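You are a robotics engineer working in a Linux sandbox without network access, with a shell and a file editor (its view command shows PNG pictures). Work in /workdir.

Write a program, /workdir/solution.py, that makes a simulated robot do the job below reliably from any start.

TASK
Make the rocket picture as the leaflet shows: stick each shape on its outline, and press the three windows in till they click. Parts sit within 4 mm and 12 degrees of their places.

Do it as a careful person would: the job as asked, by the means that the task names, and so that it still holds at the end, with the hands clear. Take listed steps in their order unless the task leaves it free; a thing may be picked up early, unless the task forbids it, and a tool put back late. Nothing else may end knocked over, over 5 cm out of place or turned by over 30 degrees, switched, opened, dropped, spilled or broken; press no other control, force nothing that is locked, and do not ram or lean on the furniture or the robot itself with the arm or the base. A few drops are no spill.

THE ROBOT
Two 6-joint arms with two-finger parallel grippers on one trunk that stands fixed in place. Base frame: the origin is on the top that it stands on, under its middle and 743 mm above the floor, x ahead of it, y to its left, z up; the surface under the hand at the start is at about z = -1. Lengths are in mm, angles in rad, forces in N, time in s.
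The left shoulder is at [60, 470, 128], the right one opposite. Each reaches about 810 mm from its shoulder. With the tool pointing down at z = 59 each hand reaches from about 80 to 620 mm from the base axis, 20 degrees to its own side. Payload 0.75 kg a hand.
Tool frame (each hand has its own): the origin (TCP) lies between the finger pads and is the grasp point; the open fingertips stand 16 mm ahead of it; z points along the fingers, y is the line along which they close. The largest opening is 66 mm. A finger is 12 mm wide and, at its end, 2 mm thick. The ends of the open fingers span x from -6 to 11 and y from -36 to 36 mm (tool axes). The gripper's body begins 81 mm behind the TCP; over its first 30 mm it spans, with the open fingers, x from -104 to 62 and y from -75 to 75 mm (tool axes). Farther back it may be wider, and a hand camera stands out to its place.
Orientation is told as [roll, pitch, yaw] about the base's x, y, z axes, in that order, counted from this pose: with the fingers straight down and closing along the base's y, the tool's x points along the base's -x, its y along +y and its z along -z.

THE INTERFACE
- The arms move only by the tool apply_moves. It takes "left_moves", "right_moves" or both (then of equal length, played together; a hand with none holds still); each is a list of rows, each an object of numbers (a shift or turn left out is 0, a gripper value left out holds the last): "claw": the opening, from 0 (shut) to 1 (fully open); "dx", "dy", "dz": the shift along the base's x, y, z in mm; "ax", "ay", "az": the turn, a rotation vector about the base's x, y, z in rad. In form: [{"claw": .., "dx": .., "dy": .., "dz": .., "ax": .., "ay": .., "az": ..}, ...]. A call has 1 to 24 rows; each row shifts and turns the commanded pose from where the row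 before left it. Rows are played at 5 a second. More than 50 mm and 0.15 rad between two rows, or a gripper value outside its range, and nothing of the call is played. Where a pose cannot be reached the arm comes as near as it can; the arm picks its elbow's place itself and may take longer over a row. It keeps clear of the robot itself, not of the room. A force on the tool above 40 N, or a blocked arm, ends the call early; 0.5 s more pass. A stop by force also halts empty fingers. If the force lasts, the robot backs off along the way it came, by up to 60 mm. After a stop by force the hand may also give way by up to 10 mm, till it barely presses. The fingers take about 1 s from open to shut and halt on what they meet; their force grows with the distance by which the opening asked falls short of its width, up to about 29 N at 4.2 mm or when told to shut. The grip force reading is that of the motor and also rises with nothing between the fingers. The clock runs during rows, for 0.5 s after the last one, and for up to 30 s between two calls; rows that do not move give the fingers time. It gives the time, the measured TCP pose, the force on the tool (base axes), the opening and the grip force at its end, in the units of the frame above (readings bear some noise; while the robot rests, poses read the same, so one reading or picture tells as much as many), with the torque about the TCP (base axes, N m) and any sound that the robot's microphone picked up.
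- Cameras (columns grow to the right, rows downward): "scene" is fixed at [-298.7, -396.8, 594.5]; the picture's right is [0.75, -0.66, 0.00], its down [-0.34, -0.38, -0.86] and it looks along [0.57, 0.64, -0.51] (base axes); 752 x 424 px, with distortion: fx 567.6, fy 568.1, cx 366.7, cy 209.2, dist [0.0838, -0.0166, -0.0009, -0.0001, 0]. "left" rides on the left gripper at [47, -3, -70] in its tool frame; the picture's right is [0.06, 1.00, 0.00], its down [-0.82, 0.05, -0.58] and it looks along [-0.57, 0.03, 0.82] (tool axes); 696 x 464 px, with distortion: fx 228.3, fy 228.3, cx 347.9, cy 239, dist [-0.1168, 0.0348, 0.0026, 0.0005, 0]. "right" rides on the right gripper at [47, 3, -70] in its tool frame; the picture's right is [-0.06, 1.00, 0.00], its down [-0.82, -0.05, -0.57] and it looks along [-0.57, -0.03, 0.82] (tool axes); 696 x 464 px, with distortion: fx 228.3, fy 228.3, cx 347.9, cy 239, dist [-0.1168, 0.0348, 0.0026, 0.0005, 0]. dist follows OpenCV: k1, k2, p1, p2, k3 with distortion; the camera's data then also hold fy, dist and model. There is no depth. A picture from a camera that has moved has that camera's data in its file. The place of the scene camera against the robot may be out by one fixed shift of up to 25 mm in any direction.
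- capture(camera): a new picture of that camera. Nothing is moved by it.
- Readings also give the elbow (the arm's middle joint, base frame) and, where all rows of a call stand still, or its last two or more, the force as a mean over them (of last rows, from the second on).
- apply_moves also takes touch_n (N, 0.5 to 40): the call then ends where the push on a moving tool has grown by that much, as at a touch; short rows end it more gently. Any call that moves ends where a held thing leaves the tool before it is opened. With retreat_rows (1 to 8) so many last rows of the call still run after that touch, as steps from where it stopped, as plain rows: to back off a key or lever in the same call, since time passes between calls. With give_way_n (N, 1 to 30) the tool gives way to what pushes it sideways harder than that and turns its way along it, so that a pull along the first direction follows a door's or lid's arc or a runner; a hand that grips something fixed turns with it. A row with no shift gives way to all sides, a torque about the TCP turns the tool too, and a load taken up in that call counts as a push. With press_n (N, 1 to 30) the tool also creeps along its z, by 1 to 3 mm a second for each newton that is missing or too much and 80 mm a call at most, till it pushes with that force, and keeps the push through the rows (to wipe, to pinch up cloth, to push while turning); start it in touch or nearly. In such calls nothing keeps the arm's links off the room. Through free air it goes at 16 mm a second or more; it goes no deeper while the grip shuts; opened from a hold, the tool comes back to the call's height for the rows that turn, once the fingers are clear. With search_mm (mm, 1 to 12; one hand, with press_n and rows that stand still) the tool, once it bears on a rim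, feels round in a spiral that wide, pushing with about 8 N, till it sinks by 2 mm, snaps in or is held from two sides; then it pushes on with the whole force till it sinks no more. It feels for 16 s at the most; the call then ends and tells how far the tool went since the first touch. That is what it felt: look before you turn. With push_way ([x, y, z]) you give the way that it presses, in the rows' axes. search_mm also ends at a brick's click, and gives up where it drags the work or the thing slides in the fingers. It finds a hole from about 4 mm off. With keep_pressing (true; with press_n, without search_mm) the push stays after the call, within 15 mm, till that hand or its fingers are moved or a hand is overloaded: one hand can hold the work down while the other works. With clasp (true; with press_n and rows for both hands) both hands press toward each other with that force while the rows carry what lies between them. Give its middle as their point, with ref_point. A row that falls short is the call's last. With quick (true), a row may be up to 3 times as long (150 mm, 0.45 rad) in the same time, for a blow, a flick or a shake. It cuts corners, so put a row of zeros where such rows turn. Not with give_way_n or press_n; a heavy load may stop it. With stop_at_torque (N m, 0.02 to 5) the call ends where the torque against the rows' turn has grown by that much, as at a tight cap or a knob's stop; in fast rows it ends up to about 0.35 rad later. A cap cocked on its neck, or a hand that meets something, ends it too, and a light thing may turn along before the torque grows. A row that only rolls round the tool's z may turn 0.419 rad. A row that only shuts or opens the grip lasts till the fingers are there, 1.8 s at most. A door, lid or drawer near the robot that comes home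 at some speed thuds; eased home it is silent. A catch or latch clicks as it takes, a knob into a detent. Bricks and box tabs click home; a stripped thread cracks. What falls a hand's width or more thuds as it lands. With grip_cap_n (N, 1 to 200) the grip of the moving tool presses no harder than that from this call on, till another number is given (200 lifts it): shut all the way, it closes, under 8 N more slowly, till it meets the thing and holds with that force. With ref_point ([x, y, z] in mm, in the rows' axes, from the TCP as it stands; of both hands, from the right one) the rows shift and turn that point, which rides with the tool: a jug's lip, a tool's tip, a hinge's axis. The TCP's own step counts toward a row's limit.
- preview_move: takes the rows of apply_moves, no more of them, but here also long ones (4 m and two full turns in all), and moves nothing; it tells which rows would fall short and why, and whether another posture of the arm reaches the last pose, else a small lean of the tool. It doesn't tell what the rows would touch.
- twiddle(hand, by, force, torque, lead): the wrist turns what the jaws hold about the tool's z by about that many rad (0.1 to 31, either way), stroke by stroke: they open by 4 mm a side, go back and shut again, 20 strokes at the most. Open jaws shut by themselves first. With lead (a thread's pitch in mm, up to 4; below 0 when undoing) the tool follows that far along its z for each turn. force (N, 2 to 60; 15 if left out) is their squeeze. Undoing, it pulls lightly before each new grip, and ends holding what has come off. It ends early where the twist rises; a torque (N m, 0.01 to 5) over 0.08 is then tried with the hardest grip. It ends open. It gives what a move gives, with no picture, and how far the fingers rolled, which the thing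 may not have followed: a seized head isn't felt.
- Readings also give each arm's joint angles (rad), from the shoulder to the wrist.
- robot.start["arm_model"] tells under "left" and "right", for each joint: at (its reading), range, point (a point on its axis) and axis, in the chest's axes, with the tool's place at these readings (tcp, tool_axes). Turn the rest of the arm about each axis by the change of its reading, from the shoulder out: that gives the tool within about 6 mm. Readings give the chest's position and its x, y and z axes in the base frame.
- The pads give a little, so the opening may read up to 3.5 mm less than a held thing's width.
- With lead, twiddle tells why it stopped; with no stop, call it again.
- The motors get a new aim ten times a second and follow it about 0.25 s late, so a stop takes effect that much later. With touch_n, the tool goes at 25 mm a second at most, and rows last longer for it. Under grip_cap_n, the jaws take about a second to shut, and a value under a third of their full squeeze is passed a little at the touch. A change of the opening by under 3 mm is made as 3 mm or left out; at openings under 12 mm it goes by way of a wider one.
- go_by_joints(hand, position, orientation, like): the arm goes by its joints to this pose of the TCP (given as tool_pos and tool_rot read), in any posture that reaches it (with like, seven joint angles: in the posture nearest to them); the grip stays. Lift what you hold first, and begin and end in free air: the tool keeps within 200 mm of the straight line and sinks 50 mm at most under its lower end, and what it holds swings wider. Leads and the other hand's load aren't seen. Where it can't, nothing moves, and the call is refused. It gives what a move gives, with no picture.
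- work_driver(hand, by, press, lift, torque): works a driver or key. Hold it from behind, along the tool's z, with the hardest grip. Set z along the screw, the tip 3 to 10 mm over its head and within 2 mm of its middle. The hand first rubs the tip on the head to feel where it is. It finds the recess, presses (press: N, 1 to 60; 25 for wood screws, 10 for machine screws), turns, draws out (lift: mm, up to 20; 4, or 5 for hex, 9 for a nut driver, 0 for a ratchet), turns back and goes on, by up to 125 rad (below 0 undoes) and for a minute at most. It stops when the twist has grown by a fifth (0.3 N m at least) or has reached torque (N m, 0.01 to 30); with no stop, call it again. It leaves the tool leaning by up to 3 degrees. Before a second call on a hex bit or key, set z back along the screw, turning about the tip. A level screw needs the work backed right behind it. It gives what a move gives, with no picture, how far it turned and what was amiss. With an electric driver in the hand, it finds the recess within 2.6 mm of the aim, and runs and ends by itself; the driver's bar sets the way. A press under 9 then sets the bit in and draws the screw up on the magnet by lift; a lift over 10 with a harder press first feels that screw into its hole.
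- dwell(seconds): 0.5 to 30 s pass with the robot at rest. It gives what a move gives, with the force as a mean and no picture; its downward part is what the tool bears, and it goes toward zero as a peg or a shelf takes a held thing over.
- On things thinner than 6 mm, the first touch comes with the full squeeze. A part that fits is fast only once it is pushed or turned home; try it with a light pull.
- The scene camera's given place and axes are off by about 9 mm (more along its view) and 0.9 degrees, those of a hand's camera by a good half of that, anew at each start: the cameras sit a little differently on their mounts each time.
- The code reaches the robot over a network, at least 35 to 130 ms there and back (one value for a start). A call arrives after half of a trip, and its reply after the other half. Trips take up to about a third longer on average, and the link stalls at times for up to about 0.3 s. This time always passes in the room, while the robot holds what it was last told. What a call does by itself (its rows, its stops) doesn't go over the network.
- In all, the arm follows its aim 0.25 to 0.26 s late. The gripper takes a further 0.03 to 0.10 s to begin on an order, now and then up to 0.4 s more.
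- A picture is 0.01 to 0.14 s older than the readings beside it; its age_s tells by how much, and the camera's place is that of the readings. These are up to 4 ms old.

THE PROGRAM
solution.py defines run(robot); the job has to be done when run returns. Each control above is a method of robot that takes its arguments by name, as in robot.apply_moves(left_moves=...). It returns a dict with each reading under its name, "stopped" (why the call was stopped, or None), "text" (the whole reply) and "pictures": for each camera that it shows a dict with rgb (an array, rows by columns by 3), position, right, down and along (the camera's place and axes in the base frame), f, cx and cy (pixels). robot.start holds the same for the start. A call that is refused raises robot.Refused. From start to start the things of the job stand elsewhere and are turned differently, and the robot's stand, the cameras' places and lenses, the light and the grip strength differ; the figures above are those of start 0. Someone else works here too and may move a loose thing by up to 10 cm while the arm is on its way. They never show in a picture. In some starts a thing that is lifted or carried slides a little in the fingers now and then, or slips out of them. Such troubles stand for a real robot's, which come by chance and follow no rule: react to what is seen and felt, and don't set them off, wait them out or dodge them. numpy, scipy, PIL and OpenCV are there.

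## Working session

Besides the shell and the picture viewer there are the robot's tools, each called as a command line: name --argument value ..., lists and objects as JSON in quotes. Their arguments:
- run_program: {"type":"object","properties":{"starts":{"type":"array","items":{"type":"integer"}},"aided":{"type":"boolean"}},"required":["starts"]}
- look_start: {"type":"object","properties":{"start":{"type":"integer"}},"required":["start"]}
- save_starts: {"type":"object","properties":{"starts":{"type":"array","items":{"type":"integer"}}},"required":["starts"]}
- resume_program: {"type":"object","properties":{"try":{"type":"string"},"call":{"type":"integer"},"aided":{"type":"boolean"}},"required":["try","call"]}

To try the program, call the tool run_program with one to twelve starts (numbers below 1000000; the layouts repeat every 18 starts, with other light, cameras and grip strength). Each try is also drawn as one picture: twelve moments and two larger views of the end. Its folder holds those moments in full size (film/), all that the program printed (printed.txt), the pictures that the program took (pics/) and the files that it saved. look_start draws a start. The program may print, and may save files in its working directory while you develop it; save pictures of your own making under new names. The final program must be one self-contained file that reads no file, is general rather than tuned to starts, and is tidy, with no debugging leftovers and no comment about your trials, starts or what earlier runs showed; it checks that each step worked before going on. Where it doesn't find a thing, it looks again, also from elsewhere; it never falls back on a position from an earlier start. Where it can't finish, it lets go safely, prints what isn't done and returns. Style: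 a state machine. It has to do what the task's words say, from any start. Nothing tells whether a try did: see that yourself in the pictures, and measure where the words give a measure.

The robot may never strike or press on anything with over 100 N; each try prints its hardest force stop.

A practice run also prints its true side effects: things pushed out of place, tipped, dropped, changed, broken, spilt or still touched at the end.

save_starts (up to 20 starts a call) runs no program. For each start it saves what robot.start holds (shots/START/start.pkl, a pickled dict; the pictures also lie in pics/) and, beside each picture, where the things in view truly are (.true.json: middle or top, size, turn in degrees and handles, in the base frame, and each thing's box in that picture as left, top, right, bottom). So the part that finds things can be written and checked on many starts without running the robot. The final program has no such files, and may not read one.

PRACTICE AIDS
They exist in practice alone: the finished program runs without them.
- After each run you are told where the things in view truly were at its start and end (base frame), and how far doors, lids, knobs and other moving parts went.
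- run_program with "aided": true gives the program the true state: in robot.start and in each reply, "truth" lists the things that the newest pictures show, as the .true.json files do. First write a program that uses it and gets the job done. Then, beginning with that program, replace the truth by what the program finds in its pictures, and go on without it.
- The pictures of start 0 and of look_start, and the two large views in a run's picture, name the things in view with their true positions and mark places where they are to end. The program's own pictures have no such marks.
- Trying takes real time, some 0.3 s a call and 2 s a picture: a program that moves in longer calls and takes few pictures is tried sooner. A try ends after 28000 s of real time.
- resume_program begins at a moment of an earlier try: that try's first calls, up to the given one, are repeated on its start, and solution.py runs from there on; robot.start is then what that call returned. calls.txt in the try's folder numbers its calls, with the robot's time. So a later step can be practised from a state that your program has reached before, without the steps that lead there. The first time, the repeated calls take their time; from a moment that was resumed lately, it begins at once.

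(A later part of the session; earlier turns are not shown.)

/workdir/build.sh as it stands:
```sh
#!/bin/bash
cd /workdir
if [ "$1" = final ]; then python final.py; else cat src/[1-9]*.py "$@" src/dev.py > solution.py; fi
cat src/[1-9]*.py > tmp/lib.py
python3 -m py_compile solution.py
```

```bash
cd /workdir && cat src/6_plan.py src/4_arm.py src/2_kit.py
```

```text
# ---------------------------------------------------------------------------------------------- planning

HOVER = shift(z=38)
CRUISE_HEIGHT = 46.0
ROLL_ANGLE, PEEL_ANGLE = 1.2, 0.28
PICK_MARGIN, RELEASE_MARGIN = 4.5, 2.0
HAND_OUTLINE = np.array([[-110, -30], [-35, -77], [35, -77], [68, -28], [68, 28], [35, 77], [-35, 77], [-110, 30]])
HAND_POINTS = np.vstack([lifted(np.vstack([HAND_OUTLINE, along_polygon(HAND_OUTLINE, 30)[0]]), z) for z in (-78, -135)]
                        + [lifted(ring([50], 10), -200), [[62, -20, -58], [62, 20, -58]]])


def finger_points(opening):
    """Points on the outside of both fingers, in the tool's frame."""
    return np.array([[x, side * (opening / 2 + y), 16 - back]
                     for back in (0, 3, 6, 12, 25, 45, 70) for side in (1, -1)
                     for x in (-1.5 - 0.36 * back, 3.3, 8.1 + 0.21 * back) for y in (0.1 * back, 2.3 + 0.42 * back)])


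def grips(kind, lift):
    """The poses of the tool in a part's frame, that much above its holds, each with the width held and a cost."""
    for rank, hold in enumerate(kind.holds):
        for yaw in (np.pi / 2, -np.pi / 2)[:1 + kind.symmetry % 2]:
            for pitch in (0, 0.2, -0.2, 0.4, -0.4, 0.6, -0.6):
                tips = shift(*hold.point) @ shift(z=lift + 3 * abs(pitch)) @ turn(x=-hold.lean)
                grip = tips @ turn(z=hold.angle + yaw) @ turn(y=pitch) @ DOWN @ inv(FINGERTIPS)
                slanting_view = 3 * max(-pitch, 0) + 0.3 * max(-inv(grip)[0, 3], 0)
                slanting_hand = (60 if kind is WINDOW else 25) * pitch ** 2
                yield grip, hold.width, 3 * (rank > 0) + 3 * lift + slanting_hand + slanting_view


def leans(kind):
    """The ways in which a part may tip as the fingers close. A narrow one lets the hand lean."""
    angles = (0, 0.2, -0.2) if kind is FLAME else (0,)
    return [shift(z=abs(angle) * kind.inner_radius) @ turn(y=angle) for angle in angles]


def shortage(margin, least, ample):
    """A cost that is nil for an ample margin, rises to 10 at the least one, and is endless below that."""
    return np.inf if margin < least else 10 * (max(ample - margin, 0) / (ample - least)) ** 2


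@dataclass
class Plan:
    """Which arm holds a part how, and where it puts it down."""
    cost: float
    arm: Arm = None
    grip: np.ndarray = None
    width: float = 0.0
    source: np.ndarray = None
    lean: np.ndarray = None
    goal: np.ndarray = None
    final: bool = True

    def tool_at_source(self):
        return self.source @ self.lean @ self.grip

    def tool_at_goal(self):
        return self.goal @ self.grip


def cheapest(plans):
    return min(plans, key=lambda plan: plan.cost, default=Plan(np.inf))


class Planner:
    """Chooses arms, grips, views and ways that are in easy reach and clear of the scene."""

    def __init__(self, scene, arms):
        self.scene, self.arms = scene, arms
        self.tried = []

    def note(self, plan):
        """Makes the poses of a plan dearer, so that another is chosen should it fail."""
        self.tried += [(plan.arm, plan.tool_at_source()), (plan.arm, plan.tool_at_goal())]

    def shun(self, arm, tool):
        """Makes a pose much dearer that the hand did not get to."""
        self.tried += [(arm, tool)] * 3

    def arm_clearance(self, arm, joints):
        tool, points, _ = arm.chain(joints)
        hand = carry(tool, HAND_POINTS)
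        gaps = self.scene.clearance(np.vstack([np.linspace(points[2], points[3], 6), hand]))
        return min(gaps[:6].min() - 40, gaps[6:].min(), hand[:, 2].min() - self.scene.floor - 8)

    def posture_cost(self, arm, tool):
        """How awkward a pose is: stretched out, near a joint's stop, leaning back, near a thing, or tried in vain."""
        joints = arm.inverse(tool)
        leeway = min(*(joints - JOINT_RANGES[0]), *(JOINT_RANGES[1] - joints))
        cost = (shortage(joints[2], 0.2, 0.7) + shortage(leeway, 0.08, 0.3)
                + shortage(arm.upper * np.cos(joints[1]), -140, -40) + 0.1 * joints[5] ** 2)
        if cost == np.inf:
            return cost
        repeats = sum(other is arm and norm(step_between(pose, tool) / np.repeat([25, 0.15], 3)) < 1
                      for other, pose in self.tried)
        return cost + 0.6 * repeats ** 4 + shortage(self.arm_clearance(arm, joints), 5, 35)

    def cost(self, arm, tool, part, width, margin):
        """How awkward it is to have the hand at a part, with the fingers that far off it, and above it."""
        cost = (self.posture_cost(arm, tool) + self.posture_cost(arm, HOVER @ tool)) / 2
        if cost == np.inf:
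            return cost
        fingers = carry(tool, np.vstack([finger_points(width + gap) for gap in (0, 2 * margin)]))
        return (cost + shortage(self.scene.clearance(fingers).min(), -2, 12)
                + shortage(self.scene.room(fingers, part), -2, 4) + shortage(-abs(tool[2, 1]), -0.31, 0))

    def best_twin(self, arm, part, pose, grip, width, margin):
        """The cost and the pose of the best of the like poses of a part."""
        options = [(self.cost(arm, pose @ twin @ grip, part, width, margin), pose @ twin) for twin in part.kind.twins]
        return min(options, key=lambda option: option[0])

    def picks(self, part, pose):
        """The ways to take a part, best first. Where there is no easy one, the fingers may also stay higher."""
        plans = []
        for lift in (0, 2.5):
            ways = product(self.arms, grips(part.kind, lift), leans(part.kind))
            for arm, (grip, width, grip_cost), lean in ways:
                cost, source = self.best_twin(arm, part, pose, lean @ grip, width, PICK_MARGIN)
                plans.append(Plan(cost + grip_cost, arm, grip, width, source, lean))
            if cheapest(plans).cost < 9:
                break
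        return sorted(plans, key=lambda plan: plan.cost)

    def transfer(self, part, picks, goal):
        """The best of the picks for bringing the part to the goal."""
        best = Plan(np.inf)
        for pick in picks:
            if pick.cost >= best.cost:
                break
            cost, twin = self.best_twin(pick.arm, part, goal, pick.grip, pick.width, RELEASE_MARGIN)
            best = cheapest([best, replace(pick, cost=pick.cost + cost, goal=twin)])
        return best

    def spots(self, part, side):
        """Some free poses for a part, toward one side of the table (-1 to 1)."""
        middle = shift(230, 60 * side)
        return [spot @ turn(z=quarter * np.pi / 2)
                for spot in sorted(self.scene.free_spots(part), key=lambda each: apart(each, middle))[:9:3]
                for quarter in range(4 if part.kind.symmetry < 5 else 1)]

    def stops(self, part, picks):
        """Plans that lay the part on a free spot."""
        return [replace(self.transfer(part, picks, spot), final=False) for spot in self.spots(part, picks[0].arm.sign)]

    def put_aside(self, part):
        return cheapest(self.stops(part, self.picks(part, part.pose)))

    def put_back(self, part, plan):
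        """For a part that is held: back to where it lay or, if it is no longer bound for the board, to a free spot."""
        back = replace(plan, cost=1000, goal=plan.source @ plan.lean, final=False)
        return back if plan.final else cheapest([back] + self.stops(part, [replace(plan, cost=0)]))

    def plan(self, part, goal):
        """Straight to the goal if that goes well, else to a free spot from which the part can be taken on."""
        picks = self.picks(part, part.pose)
        plans = [self.transfer(part, picks, goal)]
        if plans[0].cost > picks[0].cost + 14:
            for first in self.stops(part, picks):
                if first.cost + 8 < cheapest(plans).cost:
                    first.cost += 8 + self.transfer(part, self.picks(part, first.goal), goal).cost
                    plans.append(first)
        return cheapest(plans)

    def roll(self, part):
        """Sets a flame that lies wrong down on one long edge, tipped so far that it falls on its next face."""
        diagonal = np.hypot(FLAME.height, FLAME_ON_SIDE.height)
        tipped = shift(z=diagonal / 2) @ turn(y=ROLL_ANGLE) @ shift(z=-part.kind.height / 2)
        return replace(cheapest(self.plan(part, spot @ tipped) for spot in self.spots(part, 0)[:4]), final=False)

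    def peeling(self, arm, kind, held):
        """The pose of the tool that tips a held part over its edge at one finger, so that its glue lets go."""
        foot = carry(held, lifted(kind.outline))
        options = []
        for _, y, z in foot[[foot[:, 1].argmin(), foot[:, 1].argmax()]]:
            options.append(arm.pose() @ shift(0, y, z) @ turn(x=PEEL_ANGLE * np.sign(y)) @ shift(0, -y, -z))
        return min(options, key=lambda tool: self.posture_cost(arm, tool) + self.posture_cost(arm, HOVER @ tool))

    def beside(self, arm, tool, part):
        """A pose shifted level from this one that gives a second line of sight to the part, as steep as may be."""
        def cost(pose):
            corners = carry(inv(pose) @ part.pose, lifted(part.kind.outline * (1 + 8 / part.kind.radius), 10))
            return (self.posture_cost(arm, pose) + apart(pose @ arm.mount, part.pose) / 10
                    + 60 * np.mean(~arm.picture.shows(carry(arm.picture.tool, corners))))

        return min((shift(*way, 8) @ tool for way in ring([58], 16)), key=cost)

    def best_pose(self, options):
        """The arm and the pose of the tool that go best together, of poses that each come with a cost."""
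        return min(((self.posture_cost(arm, tool) + extra + (apart(arm.pose(), arm.home) < 20), arm, tool)
                    for tool, extra in options for arm in self.arms), key=lambda option: option[0])

    def overhead(self, place, height):
        """An arm and a pose with the camera as straight above the place as it gets."""
        mount = shift(*-self.arms[0].drawn_mount[:3, 3] * [1, 0, 1])
        return self.best_pose([(shift(*place[:3, 3]) @ turn(z=yaw) @ turn(x=roll, y=lean) @ shift(z=height)
                                @ turn(y=0.2) @ DOWN @ mount, 40 * np.hypot(roll, lean))
                               for yaw in np.arange(-3, 3.1, 0.5)
                               for roll, lean in ((0, 0), (0.25, 0), (-0.25, 0), (0, -0.25), (0, -0.5))])[1:]

    def pressing(self, place):
        """An arm and a pose with the fingertips on the place, as upright as they get."""
        point = shift(*place[:3, 3])
        return self.best_pose([(point @ turn(z=yaw) @ turn(x=roll) @ DOWN @ inv(FINGERTIPS), 30 * abs(roll))
                               for yaw in np.arange(-3, 3.1, 0.5) for roll in (0, 0.2, -0.2, 0.4, -0.4)])[1:]

    @staticmethod
    def leg(arm, start, end, load):
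        """Joint angles on the way between two poses, on which the lowest point of the load arcs upward."""
        def bottom(tool):
            return carry(tool, load)[:, 2].min()

        first, last = arm.inverse(start), arm.inverse(end)
        count = int(max(norm(end[:3, 3] - start[:3, 3]) / 28, abs(last - first).max() / 0.1)) + 1
        sweep = norm((carry(end, load) - carry(start, load))[:, :2], axis=1).max()
        way = []
        for share in np.arange(1, count + 1) / count:
            pose = arm.forward(first + (last - first) * share)
            straight = bottom(start) + (bottom(end) - bottom(start)) * share
            least = max(straight, min(straight + 0.5 * sweep * min(share, 1 - share), CRUISE_HEIGHT))
            way.append(arm.inverse(shift(z=max(least - bottom(pose), 0)) @ pose))
        return way

    def route(self, arm, goal, cargo=np.empty((0, 3))):
        """Joint angles along a free way to the goal: the direct one, or else a higher one nearer to the arm.

        cargo holds the corners of a held part, in the tool's frame.
        """
        start, options = arm.pose(), []
        load = np.vstack([finger_points(FULL_OPENING)[::5], cargo])

        def margin(joints):
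            return min(self.arm_clearance(arm, joints), self.scene.clearance(carry(arm.forward(joints), load)).min())

        needed = min(20, margin(arm.joints()) - 2, margin(arm.inverse(goal)) - 2)
        hub = arm.inverse(shift(270, 170 * arm.sign, 130) @ DOWN)
        hub[5] = (arm.joints()[5] + arm.inverse(goal)[5]) / 2
        up, over = (shift(z=max(0, 105 - pose[2, 3])) @ pose for pose in (start, goal))
        for stops in ([], [up, over], [up, arm.forward(hub), over]):
            way = [joints for a, b in zip([start] + stops, stops + [goal]) for joints in self.leg(arm, a, b, load)]
            options.append((min(map(margin, way)), way))
            if options[-1][0] >= needed:
                break
        return max(options, key=lambda option: option[0])[1]


# -------------------------------------------------------------------------------------------------- arms

DOWN = np.diag([-1.0, 1.0, -1.0, 1.0])
FULL_OPENING = 66.0
TOOL_IN_WRIST = np.array([[0.0, 0, 1], [0, 1, 0], [-1, 0, 0]])
ROW_KEYS = ("dx", "dy", "dz", "ax", "ay", "az")
ROWS_PER_CALL = 24
FINGERTIPS = shift(3.3, 0, 16)
JOINT_RANGES = np.array([[-3.05, -3.19, 0.0, -3.05, 0.2, -3.05], [3.05, -0.155, 2.91, 3.05, 2.199, 3.05]])
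JOINT_STIFFNESS = np.array([240, 240, 270, 70, 70, 30]) * 1000.0
FINE_JOINTS = [1, 3, 4, 5]


class Blocked(Exception):
    """A move ended early or fell short."""


def fingertips(tool):
    return (tool @ FINGERTIPS)[:3, 3]


class Arm:
    """One arm: its kinematics, its calibration, and moves that allow for sag and friction."""

    def __init__(self, robot, side):
        self.robot, self.side = robot, side
        self.sign = 1 if side == "left" else -1
        model = robot.start["arm_model"][side]
        points = np.array(model["point"])
        self.shoulder = points[1] + [0, 0, robot.start["chest position"][2]]
        self.upper, self.fore = norm(points[3] - points[1]), norm(points[5] - points[3])
        self.hand = norm(model["tcp"] - points[5])
        self.reply = robot.start
        self.aim = self.reading()
        self.drawn_mount = inv(self.reading()) @ camera_pose(robot.start["pictures"][side])
        self.mount = self.drawn_mount
        self.zero, self.load = np.zeros(6), np.zeros(6)
        self.sounds, self.picture = [], None
        self.gains = np.ones(3, np.float32)
        self.home = shift(330, 430 * self.sign, 170) @ DOWN

    def chain(self, joints):
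        """The tool's pose, a point on each joint's axis, and the axes."""
        frame, point, points, axes = np.eye(3), self.shoulder, [], []
        for angle, axis, length in zip(joints, (2, 1, 1, 0, 1, 0), (0, self.upper, self.fore, 0, 0, self.hand)):
            points.append(point)
            axes.append(frame[:, axis])
            frame = frame @ cv2.Rodrigues(np.eye(3)[axis] * angle)[0]
            point = point + length * frame[:, 0]
        pose = shift(*point)
        pose[:3, :3] = frame @ TOOL_IN_WRIST
        return pose, np.array(points), np.array(axes)

    def forward(self, joints):
        return self.chain(joints)[0]

    def jacobian(self, joints):
        """How the fingertips shift and turn with each joint."""
        pose, points, axes = self.chain(joints)
        return np.vstack([np.cross(axes, fingertips(pose) - points).T, axes.T])

    def inverse(self, pose):
        """Joint angles with the elbow up; for a pose out of reach the arm is stretched toward it."""
        wrist = pose[:3, 3] - self.hand * pose[:3, 2] - self.shoulder
        cosine = np.clip((wrist @ wrist - self.upper ** 2 - self.fore ** 2) / (2 * self.upper * self.fore), -1, 1)
        waist, elbow = np.arctan2(wrist[1], wrist[0]), np.arccos(cosine)
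        shoulder = (-np.arctan2(wrist[2], norm(wrist[:2]))
                    - np.arctan2(self.fore * np.sin(elbow), self.upper + self.fore * cosine))
        rest = (turn(z=waist) @ turn(y=shoulder + elbow))[:3, :3].T @ pose[:3, :3] @ TOOL_IN_WRIST.T
        return np.array([waist, shoulder, elbow, np.arctan2(rest[1, 0], -rest[2, 0]),
                         np.arccos(np.clip(rest[0, 0], -1, 1)), np.arctan2(rest[0, 1], rest[0, 2])])

    def read(self, name):
        return np.array(self.reply[f"{self.side}_{name}"])

    def reading(self):
        pose = shift(*self.read("tool_pos"))
        pose[:3, :3] = Rotation.from_euler("xyz", self.read("tool_rot")).as_matrix()
        return pose @ DOWN

    def joints(self):
        return self.inverse(self.reading()) + self.zero

    def pose(self):
        return self.forward(self.joints())

    def lag(self, joints, way):
        """How far the motors' aim has to lead joints that move this way (-1 to 1 each)."""
        reach = self.upper * np.cos(joints[1]) + self.fore * np.cos(joints[1] + joints[2]) - 200
        sag = np.array([0, -5.5 - 0.058 * reach, -8.5, 0, -1, 0])
        friction = np.array([5.3, 6.5 + 0.025 * reach, 5.5, 1.5, 2.5, 4])
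        return (sag + friction * way) / 1000

    def aim_for(self, joints, way):
        return self.forward(joints - self.zero + self.lag(joints, way))

    def play(self, aims, opening=None, **options):
        """Commands these poses, one a row, or in more rows where the step is too long for one."""
        rows = []
        for start, end in zip([self.aim] + aims, aims):
            step = step_between(start, end)
            count = int(max(norm(step[:3]) / 48, norm(step[3:]) / 0.145)) + 1
            rows += [dict(zip(ROW_KEYS, map(float, step / count))) for _ in range(count)]
        if opening is not None:
            rows[0]["claw"] = float(np.clip(opening / FULL_OPENING, 0, 1))
        for first in range(0, len(rows), ROWS_PER_CALL):
            self.reply = self.robot.apply_moves(**{f"{self.side}_moves": rows[first:first + ROWS_PER_CALL]}, **options)
            self.sounds.append(str(self.reply.get("heard", "")))
            if self.reply["stopped"] or "out of reach" in self.reply["text"]:
                self.aim = self.reading()
                raise Blocked(self.reply["stopped"] or "out of reach")
        self.aim = aims[-1]

    def follow(self, goals, speed=35.0, opening=None):
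        """Goes through the joint angles at up to that many mm a row, and eases into the last."""
        aims, start = [], self.joints()
        for goal in goals:
            change = goal - start
            rates = [self.jacobian(start + change * share) @ change for share in (0, 0.5, 1)]
            count = int(max(max(norm(rate[:3]) / speed, norm(rate[3:]) / 0.12) for rate in rates)) + 1
            shares = list(np.arange(1, count + 1) / count)
            if goal is goals[-1]:
                shares[-1:] = 1 - 0.4 / count, 1 - 0.12 / count, 1, 1
            aims += [self.aim_for(start + change * share, np.tanh(change / 0.003)) for share in shares]
            start = goal
        self.load = np.zeros(6)
        self.play(aims + [self.aim_for(start, 0)], opening)

    def descend(self, goal, tolerance, opening=None):
        """Comes straight down to a pose, and again with a corrected aim while the fingertips are farther off."""
        aim = goal
        for attempt in range(5):
            self.follow([self.inverse(shift(z=11) @ aim), self.inverse(aim)], 5, opening)
            error = fingertips(goal) - fingertips(self.pose())
            dbg("  descend", error)
            if norm(error) < tolerance + 0.5 * attempt:
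                return
            if error[2] < -4 and self.read("wrist_force")[2] > 10:
                break
            aim = shift(*np.clip(0.5 * error, -1.5, 1.5)) @ aim
        raise Blocked("the hand is held up")

    def rise(self, height):
        self.follow([self.inverse(shift(z=height * share) @ self.pose()) for share in (0.05, 0.15, 0.3, 0.6, 1)], 20)

    def line_up(self, goal, tolerance):
        """Sets the wrist so that lowering the shoulder alone brings the fingertips to the goal.

        The joints stick in small moves, so each correction is made from a little way back.
        """
        trim = np.zeros(6)
        for attempt in range(7):
            if fingertips(self.pose())[2] < fingertips(goal)[2] + 1.5:
                self.lower(-2.5, 0)
            joints, change = self.joints(), np.zeros(6)
            error = np.r_[fingertips(goal) - fingertips(self.pose()), step_between(self.pose(), goal)[5]]
            change[FINE_JOINTS] = np.linalg.solve(self.jacobian(joints)[np.ix_([0, 1, 2, 5], FINE_JOINTS)], error)
            change[1] = 0
            dbg("  line", (self.jacobian(joints) @ change)[:2])
            if norm((self.jacobian(joints) @ change)[:2]) < tolerance + 0.04 * attempt:
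                return
            trim += 0.4 * change * (attempt > 0)
            way = np.tanh(change / 0.001)
            self.play([self.aim_for(joints + change + trim - 0.01 * way * back, way * lead)
                       for back, lead in ((1, -1), (1, -1), (0.6, 1), (0.3, 1), (0.1, 1), (0, 1), (0, 1), (0, 0))])

    def lower(self, distance, force):
        """Lowers the shoulder, and bears straight down on what the tool meets. Tells how far it sank."""
        joints, height = self.joints(), fingertips(self.pose())[2]
        levers = -self.jacobian(joints)[2]
        start = self.inverse(self.aim)
        end = start - self.load
        end[1] = (joints - self.zero + self.lag(joints, np.sign(force or distance)))[1] + distance / levers[1]
        self.load = force * levers / JOINT_STIFFNESS
        self.play([self.forward(start + (end + self.load - start) * share) for share in (0.3, 0.5, 0.7, 0.85, 1, 1, 1)])
        dbg("  lower", round(distance, 1), force, self.read("mean force"), fingertips(self.pose()) - fingertips(self.forward(joints)))
        return height - fingertips(self.pose())[2]

    def touch_down(self, goal):
        """Lowers the tool until it rests lightly on something at about the goal's height."""
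        self.lower(fingertips(self.pose())[2] - fingertips(goal)[2], 2)
        for _ in range(4):
            if self.lower(0, 4) < 0.8:
                break

    def bearing(self):
        """The force with which the tool presses down, after a move that ended at rest."""
        return self.read("mean force")[2]

    def set_fingers(self, opening, **options):
        self.play([self.aim] * 6, opening, **options)

    def holds(self, width):
        return abs(self.read("opening") - width + 1) < 5 and self.read("finger_force") > 4

    def anchor(self):
        """Commands the pose that is read, so that the commanded pose is known. Needs free air."""
        pose = self.reading()
        try:
            self.reply = self.robot.go_by_joints(hand=self.side, position=self.read("tool_pos").tolist(),
                                                 orientation=self.read("tool_rot").tolist())
        except self.robot.Refused:
            dbg("  anchor refused")
            return
        self.aim = pose


# ----------------------------------------------------------------------------------------------- the kit

@dataclass
class Hold:
    """Where the fingertips meet a part, and its width there.

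    The angle lies between the part's x axis and the line of the grip; the hand leans toward the part's y.
    """
    point: tuple
    width: float
    angle: float = 0.0
    lean: float = 0.0


@dataclass(eq=False)
class Kind:
    """A sort of part: a prism, with its holds in order of preference."""
    name: str
    outline: np.ndarray
    symmetry: int
    hues: tuple = None
    holds: tuple = ()
    height: float = 10.0
    bevel: float = -0.08

    @property
    def upright(self):
        """The same part, lying the right way up."""
        return next(kind for kind in KINDS if kind.name == self.name)

    @property
    def radius(self):
        return norm(self.outline, axis=1).max()

    @property
    def inner_radius(self):
        return -polygon_distance(self.outline, np.zeros((1, 2)))[0]

    @property
    def area(self):
        return cv2.contourArea(self.outline.astype(np.float32))

    @property
    def twins(self):
        """The turns that leave the part as it is."""
        return [turn(z=2 * np.pi * k / self.symmetry) for k in range(self.symmetry)]

    @property
    def tint(self):
        """Weights of red, green and blue that tell the part from what it lies on."""
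        if self.hues is None:
            return np.array([1.3, -1.6, 1.3])
        return 0.8 * np.cos(np.radians(np.mean(self.hues) - np.array([0, 120, 240])))

    def looks_like(self, other):
        return bool(self.hues and other.hues) and self.hues[0] < other.hues[1] and other.hues[0] < self.hues[1]


RED_HUES = (-5, 28)
STAR_SKEW = 0.163


def star_kind(colour, hues):
    """A star is held across two points, with one finger flat on a side. Its frame is turned to that side."""
    return Kind(f"{colour} star", ring([19, 9.6], 10, STAR_SKEW), 5, hues, (Hold((2.5, -12.8, 3), 22),))


FLAME = Kind("flame", np.array([[-6.5, 26], [-6.5, -4.8], [0, -27.3], [6.5, -4.8], [6.5, 26]]), 1, RED_HUES,
             (Hold((0, 2, 3), 13), Hold((0, 10, 4), 13)))
BODY = Kind("body", rectangle(54, 120), 2, (47, 75), tuple(Hold((0, y, 3), 54) for y in (0, 20, -20)))
WINDOW = Kind("window", ring([12], 24), 12, holds=(Hold((0, 0, 6), 24),), height=13, bevel=0.12)
NOSE = Kind("nose", ring([31], 3), 3, RED_HUES, (Hold((0, -13.3, 4.5), 53.7, lean=0.3),))
STARS = {star_kind("pink", (310, 357)): (70, -24), star_kind("green", (95, 170)): (-70, 12),
         star_kind("blue", (190, 221)): (68, 66), star_kind("gold", (33, 56)): (-68, 98)}
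SHAPES = [FLAME, BODY, NOSE, *STARS]
KINDS = [*SHAPES, WINDOW]

# A flame that has fallen may lie on its back or its side. To be rolled over, it is held by its ends.
BY_THE_ENDS = Hold((0, 0, 3), 52, np.pi / 2)
FLAME_ON_BACK = replace(FLAME, holds=(BY_THE_ENDS, FLAME.holds[0]))
FLAME_ON_SIDE = replace(FLAME, outline=rectangle(10, 52), height=13, holds=(BY_THE_ENDS, Hold((0, 4, 3), 10)))

BOARD = rectangle(200, 270)
BOARD_THICKNESS = 4.0
MAT_THICKNESS = 1.6
SLAB = Kind("board", BOARD, 2, height=BOARD_THICKNESS)
BODY_PLACE = shift(y=8)
OUTLINES = ([(FLAME, shift(x, -59) @ turn(z=np.radians(angle)) @ shift(y=-26))
             for x, angle in ((-9.5, -9), (9.5, 9), (-28.5, -27), (28.5, 27))]
            + [(BODY, BODY_PLACE), (NOSE, shift(y=85.5))]
            + [(kind, shift(*place) @ turn(z=-STAR_SKEW)) for kind, place in STARS.items()])
SOCKETS = (-38.0, 0.0, 38.0)
SOCKET_DEPTH = 3.0
```

```bash
cd /workdir && cat src/5_scene.py
```

```text
# ------------------------------------------------------------------------------------------------- scene

LEAFLET_GAP, LEAFLET_LEAN, LEAFLET_HEIGHT = 10.0, 0.46, 275.0
TRAY_HEIGHT, TILE_HEIGHT, TILE_INSET = 12.0, 52.0, 8.0
ASLANT = 0.3  # A part that seems to lean less than this is taken as level.


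@dataclass(eq=False)
class Part:
    kind: Kind
    pose: np.ndarray
    score: float = 0.0


class Scene:
    """What is on the table: the board, the parts, and the things to keep clear of."""

    def __init__(self, board, pictures, arms):
        self.board = board
        self.floor = board[2, 3] - BOARD_THICKNESS - MAT_THICKNESS / 2
        self.loose, self.stuck, self.windows = [], [], []
        grid = table_grid(self.floor, 3)
        plans = [picture.from_above(grid) for picture in pictures]
        off_board = (abs(carry(inv(board), grid.points)[..., :2]) > BOARD.max(0)).any(2)

        def patches(hues, width):
            votes = sum(np.where(coloured(rgb, hues, 0.2), 1, -1) * shown for rgb, shown in plans) * off_board
            mask = cv2.morphologyEx((votes > 0).astype(np.uint8), cv2.MORPH_CLOSE, np.ones((5, 5)))
            cv2.fillPoly(mask, cv2.findContours(mask, cv2.RETR_EXTERNAL, cv2.CHAIN_APPROX_SIMPLE)[0], 1)
            mask = cv2.morphologyEx(mask, cv2.MORPH_OPEN, np.ones((width, width)))
            return [grid.place(cv2.convexHull(contour)[:, 0])
                    for contour in cv2.findContours(mask, cv2.RETR_EXTERNAL, cv2.CHAIN_APPROX_SIMPLE)[0]]

        mat = np.vstack(patches(MAT_HUES, 7) or [carry(board, lifted(BOARD))[:, :2]])
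        self.mat = cv2.boxPoints(cv2.minAreaRect(mat.astype(np.float32))).astype(float)
        sides = np.roll(self.mat, 1, 0) - self.mat
        self.ahead = max(sides / norm(sides, axis=1, keepdims=True), key=lambda way: way[0])
        self.blocks = [(ring([54], 16), 0, 68), (ring([37], 16), 0, 105)]
        for arm in arms:
            self.blocks += [(ring([88], 16) + arm.shoulder[:2], 0, 180),
                            (ring([101], 16) + arm.shoulder[:2] + [8, 0], 0, 94),
                            (rectangle(400, 220) + arm.shoulder[:2] - [95, 0], 0, 14)]
        for tray in patches(WOOD_HUES, 23):
            self.blocks += [(tray, 0, TRAY_HEIGHT), (tray, TILE_INSET, TILE_HEIGHT)]

    def clearance(self, points):
        """How far each point is from the robot's mast and feet, the tray, and the leaflets behind the mat."""
        height = points[:, 2] - self.floor
        before = (self.mat @ self.ahead).max() + LEAFLET_GAP - points[:, :2] @ self.ahead
        gaps = [np.maximum(before * np.cos(LEAFLET_LEAN) + height * np.sin(LEAFLET_LEAN), height - LEAFLET_HEIGHT),
                np.hypot(points[:, 0] + 0.3 * (height - 70), points[:, 1]) - 27]
        gaps += [np.maximum(polygon_distance(polygon, points) + inset, height - top)
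                 for polygon, inset, top in self.blocks]
        return np.min(gaps, 0)

    def fitted(self):
        """The kind and pose of each part of the picture so far: the shapes on the board, the windows in the body."""
        shapes = [(part.kind, self.board @ part.pose) for part in self.stuck]
        return shapes + [(WINDOW, pose @ place) for kind, pose in shapes if kind is BODY for place in self.windows]

    def parts(self, without=None):
        """The kind and pose of each part, fitted or loose."""
        return self.fitted() + [(part.kind, part.pose) for part in self.loose if part is not without]

    def room(self, points, without):
        """The least level gap between these points and the board or the parts that reach up to them."""
        gap = 50.0
        for kind, pose in self.parts(without) + [(SLAB, self.board @ shift(z=-BOARD_THICKNESS))]:
            local = carry(inv(pose), points)
            near = (local[:, 2] < kind.height + 0.5) & (norm(local[:, :2], axis=1) < kind.radius + gap)
            if near.any():
                gap = min(gap, polygon_distance(kind.outline, local[near]).min())
        return gap

    def sightings(self, picture, grid, z, kinds):
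        """The loose parts that a picture shows at about this height."""
        return [Part(kind, pose, score) for kind, pose, score in find_parts(picture, grid, z, kinds, self.fitted())
                if self.clearance(pose[None, :3, 3] + [0, 0, 20])[0] > 2]

    def update(self, picture, place):
        """Takes over the poses of the loose parts that a picture shows round a place. Gives those parts."""
        grid = grid_round(place[:2, 3], 150, place[2, 3] + WINDOW.height, 1.5)
        seen = self.sightings(picture, grid, place[2, 3], {part.kind.upright for part in self.loose})
        pairs = [(part, new) for part in self.loose for new in seen if part.kind.upright is new.kind.upright
                 and apart(part.pose, new.pose) < (200 if new.score > 0.62 else 20)]
        matched = []
        for part, new in sorted(pairs, key=lambda pair: apart(pair[0].pose, pair[1].pose)):
            if part not in matched and all(apart(new.pose, other.pose) > 12 for other in matched):
                dbg("  seen", part.kind.name + {FLAME_ON_BACK: " BACK", FLAME_ON_SIDE: " SIDE"}.get(new.kind, ""), vector_of(inv(part.pose) @ new.pose) * [1, 1, 1, 57, 57, 57], round(new.score, 2))
                part.kind, top = new.kind, shift(z=new.kind.height)
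                part.pose = new.pose if slant(new.pose) > ASLANT else levelled(new.pose @ top) @ inv(top)
                matched.append(part)
        return matched

    def take_stock(self, pictures, wanted):
        """Finds the loose parts anew: of each kind as many as are wanted, those on which most pictures agree."""
        grid = table_grid(self.floor + WINDOW.height, 2)
        seen = [part for picture in pictures for part in self.sightings(picture, grid, self.floor, set(wanted))]
        merged = []
        for part in sorted(seen, key=lambda each: -each.score):
            same = next((other for other in merged if apart(other.pose, part.pose) < 20), None)
            if same is None:
                merged.append(Part(part.kind, part.pose, part.score ** 4))
            elif same.kind.upright is part.kind.upright:
                same.score += part.score ** 4
        merged.sort(key=lambda part: -part.score)
        self.loose = [part for kind in KINDS
                      for part in [each for each in merged if each.kind.upright is kind][:wanted.count(kind)]]
        for part in self.loose:
            part.pose = shift(*part.pose[:2, 3], self.ground(part.pose, part)) @ turn(z=heading(part.pose))

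    def ground(self, pose, part):
        """The height of what a part rests on at this place: a stuck part, the body, the board, the mat or the table."""
        place = pose[None, :3, 3]
        for kind, other in self.fitted() + [each for each in self.parts(part) if each[0] is BODY]:
            if polygon_distance(kind.outline, carry(inv(other), place))[0] < min(part.kind.inner_radius - 5, 7):
                return other[2, 3] + kind.height
        if polygon_distance(BOARD, carry(inv(self.board), place))[0] < 0:
            return self.board[2, 3]
        return self.floor - MAT_THICKNESS / 2 * np.clip(polygon_distance(self.mat, place)[0] / 10 - 1, -1, 1)

    def on_board(self, part):
        return self.ground(part.pose, part) > self.board[2, 3] - 1

    def lying_on(self, kind, pose):
        """The loose parts that lie where a part of this kind is to go."""
        spots = carry(pose, lifted(np.vstack([along_polygon(kind.outline * size, 4)[0] for size in (0.3, 0.65, 1)])))
        return [part for part in self.loose if self.on_board(part)
                and polygon_distance(part.kind.outline, carry(inv(part.pose), spots)).min() < 3]

    def neighbours(self, part):
        """The loose parts that lie so near to this one that they may be in the fingers' way."""
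        rim = carry(part.pose, lifted(along_polygon(part.kind.outline, 4)[0]))
        return [other for other in self.loose if other is not part
                and polygon_distance(other.kind.outline, carry(inv(other.pose), rim)).min() < 12]

    def free_spots(self, part):
        """Level places with room for a part and the fingers round it."""
        spots = []
        for x in range(120, 461, 20):
            for y in range(-300, 301, 20):
                point = np.array([[x, y, self.floor]])
                gap = min(self.room(point, part), self.clearance(point)[0],
                          abs(polygon_distance(self.mat, point)[0]) + 20)
                if gap > min(part.kind.radius, 32) + 12:
                    spots.append(shift(x, y, self.ground(shift(x, y), part)))
        return spots
```

```bash
cd /workdir && head -5 runs/044_start106/calls.txt; sed -n 175,260p runs/044_start106/calls.txt | cut -c1-150; ls runs/044_start106/pics | grep png | tr '\n' ' '
```

```text
1 0.8 s go_by_joints
2 1.6 s go_by_joints
3 5.4 s apply_moves
4 8.0 s apply_moves
5 8.1 s capture
175 397.3 s apply_moves
176 399.3 s apply_moves
177 401.3 s apply_moves
178 403.3 s apply_moves
179 405.7 s apply_moves
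180 406.5 s go_by_joints
181 412.5 s apply_moves
182 413.3 s go_by_joints
183 417.9 s apply_moves
184 418.0 s capture
185 421.9 s apply_moves
186 422.0 s capture
187 427.6 s apply_moves
188 427.6 s capture
189 431.3 s apply_moves
190 431.4 s capture
191 432.6 s go_by_joints
192 440.3 s apply_moves
193 441.5 s apply_moves
194 441.6 s capture
195 443.7 s apply_moves
196 443.8 s capture
197 447.5 s apply_moves
198 449.9 s apply_moves
199 452.3 s apply_moves
200 455.9 s apply_moves
201 456.0 s capture
202 458.7 s apply_moves
203 460.9 s apply_moves
204 463.1 s apply_moves
205 465.3 s apply_moves
206 467.5 s apply_moves
207 469.7 s apply_moves
208 471.7 s apply_moves
209 473.7 s apply_moves
210 475.7 s apply_moves
211 477.7 s apply_moves
212 479.5 s apply_moves
213 481.9 s apply_moves
214 484.1 s apply_moves
215 484.2 s capture
216 486.4 s apply_moves
217 489.3 s apply_moves
218 491.3 s apply_moves
219 493.3 s apply_moves
220 495.3 s apply_moves
221 497.3 s apply_moves
222 499.3 s apply_moves
223 501.3 s apply_moves
224 503.2 s apply_moves
225 505.2 s apply_moves
226 507.7 s apply_moves
227 508.5 s go_by_joints
228 512.4 s apply_moves
229 512.5 s capture
230 514.7 s apply_moves
231 514.8 s capture
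232 518.3 s apply_moves
233 520.7 s apply_moves
234 523.3 s apply_moves
235 525.3 s apply_moves
236 525.4 s capture
237 528.1 s apply_moves
238 530.3 s apply_moves
239 532.5 s apply_moves
240 534.7 s apply_moves
241 536.9 s apply_moves
242 539.1 s apply_moves
243 541.3 s apply_moves
244 543.3 s apply_moves
245 545.3 s apply_moves
246 547.3 s apply_moves
247 549.3 s apply_moves
248 551.3 s apply_moves
249 553.7 s apply_moves
250 555.9 s apply_moves
251 556.0 s capture
252 559.6 s apply_moves
253 562.1 s apply_moves
254 564.4 s apply_moves
255 566.4 s apply_moves
256 568.4 s apply_moves
257 570.3 s apply_moves
258 572.3 s apply_moves
259 574.3 s apply_moves
260 576.3 s apply_moves
000_left.png 000_right.png 000_scene.png 006_left.png 009_left.png 011_left.png 014_left.png 016_left.png 019_left.png 021_left.png 024_right.png 026_right.png 028_right.png 032_right.png 034_right.png 037_right.png 039_right.png 045_left.png 047_left.png 054_left.png 066_left.png 070_left.png 072_left.png 080_left.png 092_left.png 097_left.png 099_left.png 105_left.png 119_left.png 122_left.png 125_left.png 132_left.png 143_left.png 148_left.png 150_left.png 157_left.png 168_left.png 174_right.png 176_right.png 183_right.png 194_right.png 196_right.png 218_left.png 220_left.png 222_left.png 224_left.png 229_left.png 231_left.png 236_left.png 251_left.png 266_left.png 268_left.png 274_left.png 290_left.png 306_left.png 308_left.png 313_left.png 327_left.png 342_left.png 344_left.png 347_left.png 349_left.png 355_left.png 372_left.png 385_left.png 387_left.png 391_left.png 393_left.png 398_left.png 408_left.png 425_left.png 427_left.png 430_left.png 433_left.png 438_left.png 446_left.png 461_left.png 463_left.png 
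```

```bash
cd /workdir && ./build.sh && tail -3 solution.py
```

```text
            T = robot.capture(camera='scene')['truth']; _pk.dump(T, open('end.pkl', 'wb')); print(_judge([(t['name'], *t['centre'], t['yaw']) for t in T]))
        dbg('real', round(_tm.time() - t0), 'cpu', round(_tm.process_time())); _pk.dump(REC.log, open('log.pkl', 'wb'))
LIMIT = globals().get('LIMIT', 2400)
```

run_program --starts '[106,109]' --aided true

```text
start 106: the program ran to its end; ended at 934 s after 425 calls; force stops 0; side effects: none; picture: runs/045_start106/film.png
truly, at the start (base frame, mm): picture board middle [288.0, 66.0, -1.0], turned -77.0 degrees; rocket body middle [-15.0, 268.0, 0.0], turned -12.0 degrees; nose cone middle [373.0, -106.0, 2.0], turned -154.0 degrees; flame shape middle [186.0, 277.0, 2.0], turned -145.0 degrees; flame shape middle [294.0, 280.0, 2.0], turned 51.0 degrees; flame shape middle [37.0, 129.0, 0.0], turned 56.0 degrees; flame shape middle [92.0, -97.0, 0.0], turned -116.0 degrees; star shape middle [342.0, -192.0, 2.0], turned -130.0 degrees; star shape middle [190.0, 184.0, 2.0], turned -39.0 degrees; star shape middle [236.0, -137.0, 2.0], turned -178.0 degrees; star shape middle [124.0, 283.0, 2.0], turned -161.0 degrees; window disc middle [392.0, -277.0, 2.0], turned -58.0 degrees; window disc middle [477.0, -169.0, 3.0], turned 70.0 degrees; window disc middle [73.0, 10.0, 2.0], turned -6.0 degrees; letter tile middle [368.0, -329.0, 22.0], turned -77.0 degrees; leaflet middle [561.0, 132.0, 128.0], turned -77.0 degrees
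truly, at the end (base frame, mm): picture board middle [287.0, 67.0, -1.0], turned -77.0 degrees; rocket body middle [295.0, 68.0, 6.0], turned 103.0 degrees; nose cone middle [370.0, 79.0, 6.0], turned 163.0 degrees; flame shape middle [202.0, 60.0, 6.0], turned -86.0 degrees; flame shape middle [206.0, 35.0, 6.0], turned -68.0 degrees; flame shape middle [216.0, 10.0, 6.0], turned -50.0 degrees; flame shape middle [198.0, 89.0, 6.0], turned -104.0 degrees; star shape middle [369.0, 157.0, 6.0], turned -6.0 degrees; star shape middle [369.0, 13.0, 6.0], turned -149.0 degrees; star shape middle [283.0, 138.0, 6.0], turned 67.0 degrees; star shape middle [281.0, -8.0, 6.0], turned -149.0 degrees; window disc middle [258.0, 59.0, 14.0], turned -165.0 degrees; window disc middle [295.0, 68.0, 14.0], turned 83.0 degrees; window disc middle [332.0, 76.0, 14.0], turned -113.0 degrees; letter tile middle [299.0, -408.0, 22.0], turned -77.0 degrees; letter tile middle [313.0, -468.0, 22.0], turned -77.0 degrees
JUDGE 13/13 r0.8/0 n2.0/0 f1.3/0 f1.6/0 f0.8/0 f1.2/0 s1.6/1 s1.8/0 s1.8/0 s0.7/0 w1.3/15 w0.8/15 w1.4/15

start 109: the program ran to its end; ended at 895 s after 399 calls; force stops 0; side effects: none; picture: runs/045_start109/film.png
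truly, at the start (base frame, mm): picture board middle [356.0, 1.0, 3.0], turned -96.0 degrees; rocket body middle [248.0, 293.0, 6.0], turned -125.0 degrees; nose cone middle [428.0, -254.0, 6.0], turned 138.0 degrees; flame shape middle [473.0, 174.0, 6.0], turned -13.0 degrees; flame shape middle [62.0, 94.0, 5.0], turned 102.0 degrees; flame shape middle [299.0, -323.0, 6.0], turned 14.0 degrees; flame shape middle [324.0, -162.0, 6.0], turned 160.0 degrees; star shape middle [289.0, -240.0, 6.0], turned -92.0 degrees; star shape middle [146.0, 37.0, 5.0], turned -26.0 degrees; star shape middle [379.0, -166.0, 6.0], turned -139.0 degrees; star shape middle [350.0, 145.0, 6.0], turned 84.0 degrees; window disc middle [234.0, -158.0, 8.0], turned -167.0 degrees; window disc middle [155.0, -30.0, 6.0], turned -83.0 degrees; window disc middle [435.0, -168.0, 8.0], turned -27.0 degrees; letter tile middle [301.0, -398.0, 27.0], turned -96.0 degrees; letter tile middle [217.0, -389.0, 27.0], turned -96.0 degrees
truly, at the end (base frame, mm): picture board middle [353.0, 2.0, 3.0], turned -96.0 degrees; rocket body middle [360.0, 1.0, 10.0], turned -96.0 degrees; nose cone middle [434.0, -13.0, 10.0], turned 144.0 degrees; flame shape middle [267.0, -4.0, 10.0], turned -87.0 degrees; flame shape middle [267.0, -30.0, 10.0], turned -69.0 degrees; flame shape middle [277.0, 51.0, 10.0], turned -124.0 degrees; flame shape middle [270.0, 24.0, 10.0], turned -105.0 degrees; star shape middle [459.0, 59.0, 10.0], turned -24.0 degrees; star shape middle [411.0, -72.0, 10.0], turned 48.0 degrees; star shape middle [376.0, 69.0, 10.0], turned -97.0 degrees; star shape middle [323.0, -64.0, 10.0], turned -96.0 degrees; window disc middle [322.0, 5.0, 18.0], turned -168.0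 degrees; window disc middle [360.0, 1.0, 18.0], turned -86.0 degrees; window disc middle [398.0, -3.0, 18.0], turned 175.0 degrees; letter tile middle [294.0, -460.0, 27.0], turned -96.0 degrees; letter tile middle [301.0, -398.0, 27.0], turned -96.0 degrees
JUDGE 13/13 r1.0/0 n0.6/0 f1.4/0 f0.5/0 f1.5/1 f0.4/0 s2.2/0 s1.1/0 s2.3/1 s1.4/0 w1.2/15 w1.0/15 w0.8/15
```

```bash
cd /workdir && python - <<'EOF'
import cv2, numpy as np
ims=[]
for n in (236,251,268,274,290,308,313,327,463):
    im=cv2.imread(f'runs/044_start106/pics/{n:03d}_left.png')[90:290,230:470]
    im=cv2.resize(im,None,fx=2,fy=2,interpolation=cv2.INTER_CUBIC)
    cv2.putText(im,str(n),(5,20),0,0.7,(0,255,0),2); ims.append(im)
cv2.imwrite('tmp/v106a.png',np.vstack([np.hstack(ims[i:i+3]) for i in (0,3,6)]))
EOF
awk 'NR>=261{printf "%s:%s%s ", $1, $2, ($4=="apply_moves"?"":substr($4,1,1))}' runs/044_start106/calls.txt
```

```text
261:578.3 262:580.3 263:582.7 264:583.5g 265:587.2 266:587.3c 267:589.7 268:589.8c 269:593.3 270:595.7 271:598.0 272:600.1 273:600.1c 274:602.9 275:605.1 276:607.3 277:609.5 278:611.7 279:613.7 280:615.7 281:617.7 282:619.7 283:621.6 284:624.0 285:626.4 286:626.5c 287:629.6 288:632.2 289:634.2 290:636.2 291:638.2 292:640.2 293:642.2 294:644.2 295:646.2 296:648.2 297:650.6 298:651.4g 299:656.3 300:656.4c 301:658.6 302:658.7c 303:659.9g 304:665.8 305:665.9c 306:668.4 307:668.5c 308:671.8 309:674.0 310:676.5 311:680.5 312:680.6c 313:683.3 314:685.5 315:687.7 316:689.9 317:692.1 318:694.3 319:696.5 320:698.7 321:700.7 322:702.7 323:704.6 324:706.6 325:708.6 326:711.2 327:713.6 328:713.7c 329:719.0 330:721.9 331:723.9 332:725.9 333:727.9 334:729.8 335:731.8 336:733.8 337:735.8 338:738.2 339:739.0g 340:742.5 341:742.6c 342:744.9 343:745.0c 344:745.9g 345:750.8 346:750.9c 347:753.2 348:753.3c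 349:756.7 350:759.1 351:761.6 352:765.8 353:765.9c 354:768.6 355:770.8 356:772.8 357:774.8 358:776.8 359:778.8 360:780.8 361:783.2 362:785.4 363:785.5c 364:791.2 365:792.9 366:795.6 367:797.8 368:799.8 369:801.8 370:803.8 371:805.8 372:807.8 373:809.8 374:811.8 375:813.8 376:816.2 377:817.0g 378:821.6 379:821.7c 380:824.0 381:824.1c 382:825.1g 383:830.8 384:830.9c 385:833.3 386:833.4c 387:836.7 388:838.9 389:841.4 390:844.4 391:844.5c 392:847.2 393:849.2 394:851.2 395:853.2 396:855.2 397:857.7 398:859.9 399:859.9c 400:862.2 401:865.0 402:867.0 403:869.1 404:871.1 405:873.1 406:875.1 407:877.1 408:879.1 409:881.6 410:882.4g 411:889.0 412:892.4 413:892.5c 414:894.7 415:894.8c 416:900.4 417:905.8 418:907.5 
```

View /workdir/tmp/v106a.png

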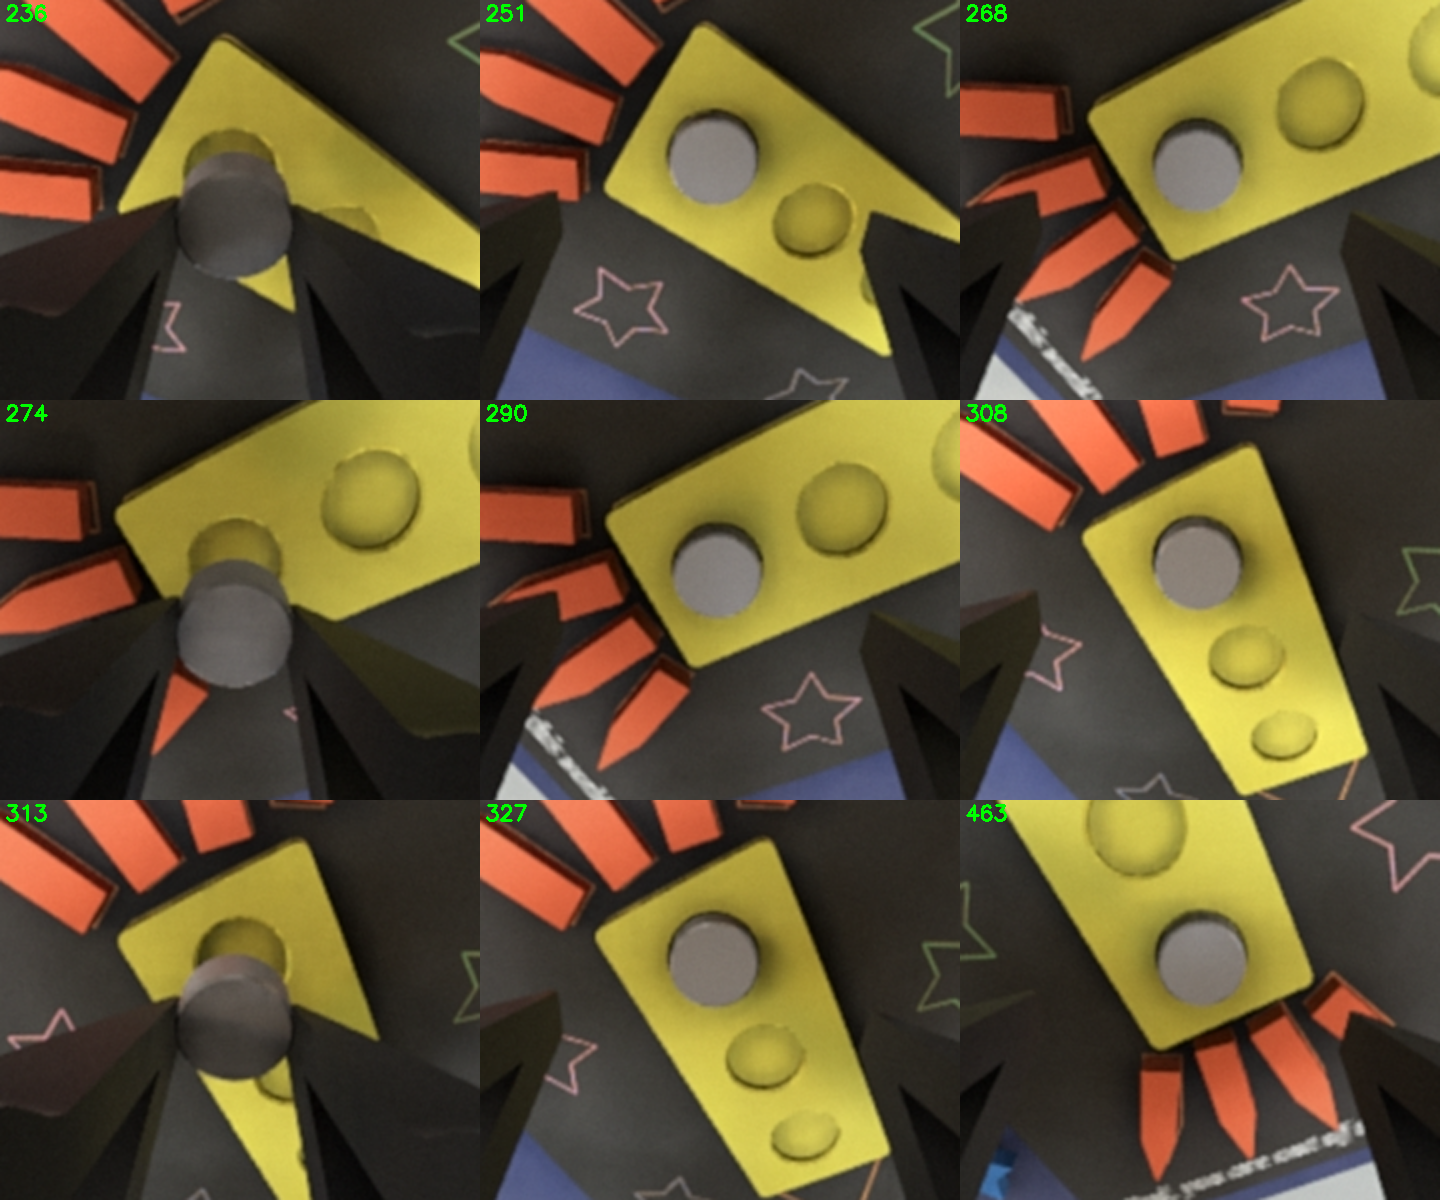

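```bash
cd /workdir && awk 'NR>=135 && NR<=200{printf "%s:%s%s ", $1, $2, ($4=="apply_moves"?"":substr($4,1,1))}' runs/044_start106/calls.txt; python - <<'EOF'
import cv2, numpy as np, glob
ims=[]
for n in (174,176,183,194,196,218,220,222,224):
    f=glob.glob(f'runs/044_start106/pics/{n:03d}_*.png')[0]
    im=cv2.imread(f)
    im=cv2.resize(im,None,fx=0.7,fy=0.7,interpolation=cv2.INTER_AREA)
    cv2.putText(im,f[-12:],(5,20),0,0.7,(0,255,0),2); ims.append(im)
cv2.imwrite('tmp/v106b.png',np.vstack([np.hstack(ims[i:i+3]) for i in (0,3,6)]))
EOF
ls runs/044_start106/pics | sed -n 80,110p | tr '\n' ' '
```

```text
135:306.3 136:308.2 137:310.6 138:312.6 139:312.7c 140:313.6g 141:319.6 142:320.4g 143:325.6 144:325.7c 145:328.1 146:328.2c 147:331.8 148:334.2 149:336.6 150:342.1 151:346.3 152:346.4c 153:349.1 154:351.3 155:353.5 156:355.5 157:357.5 158:359.6 159:361.4 160:363.8 161:366.4 162:366.5c 163:369.5 164:369.6c 165:375.3 166:378.3 167:381.1 168:383.3 169:385.3 170:387.3 171:389.3 172:391.3 173:393.3 174:395.3 175:397.3 176:399.3 177:401.3 178:403.3 179:405.7 180:406.5g 181:412.5 182:413.3g 183:417.9 184:418.0c 185:421.9 186:422.0c 187:427.6 188:427.6c 189:431.3 190:431.4c 191:432.6g 192:440.3 193:441.5 194:441.6c 195:443.7 196:443.8c 197:447.5 198:449.9 199:452.3 200:455.9 183_right.png 194_right.json 194_right.png 196_right.json 196_right.png 218_left.json 218_left.png 220_left.json 220_left.png 222_left.json 222_left.png 224_left.json 224_left.png 229_left.json 229_left.png 231_left.json 231_left.png 236_left.json 236_left.png 251_left.json 251_left.png 266_left.json 266_left.png 268_left.json 268_left.png 274_left.json 274_left.png 290_left.json 290_left.png 306_left.json 306_left.png 
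```

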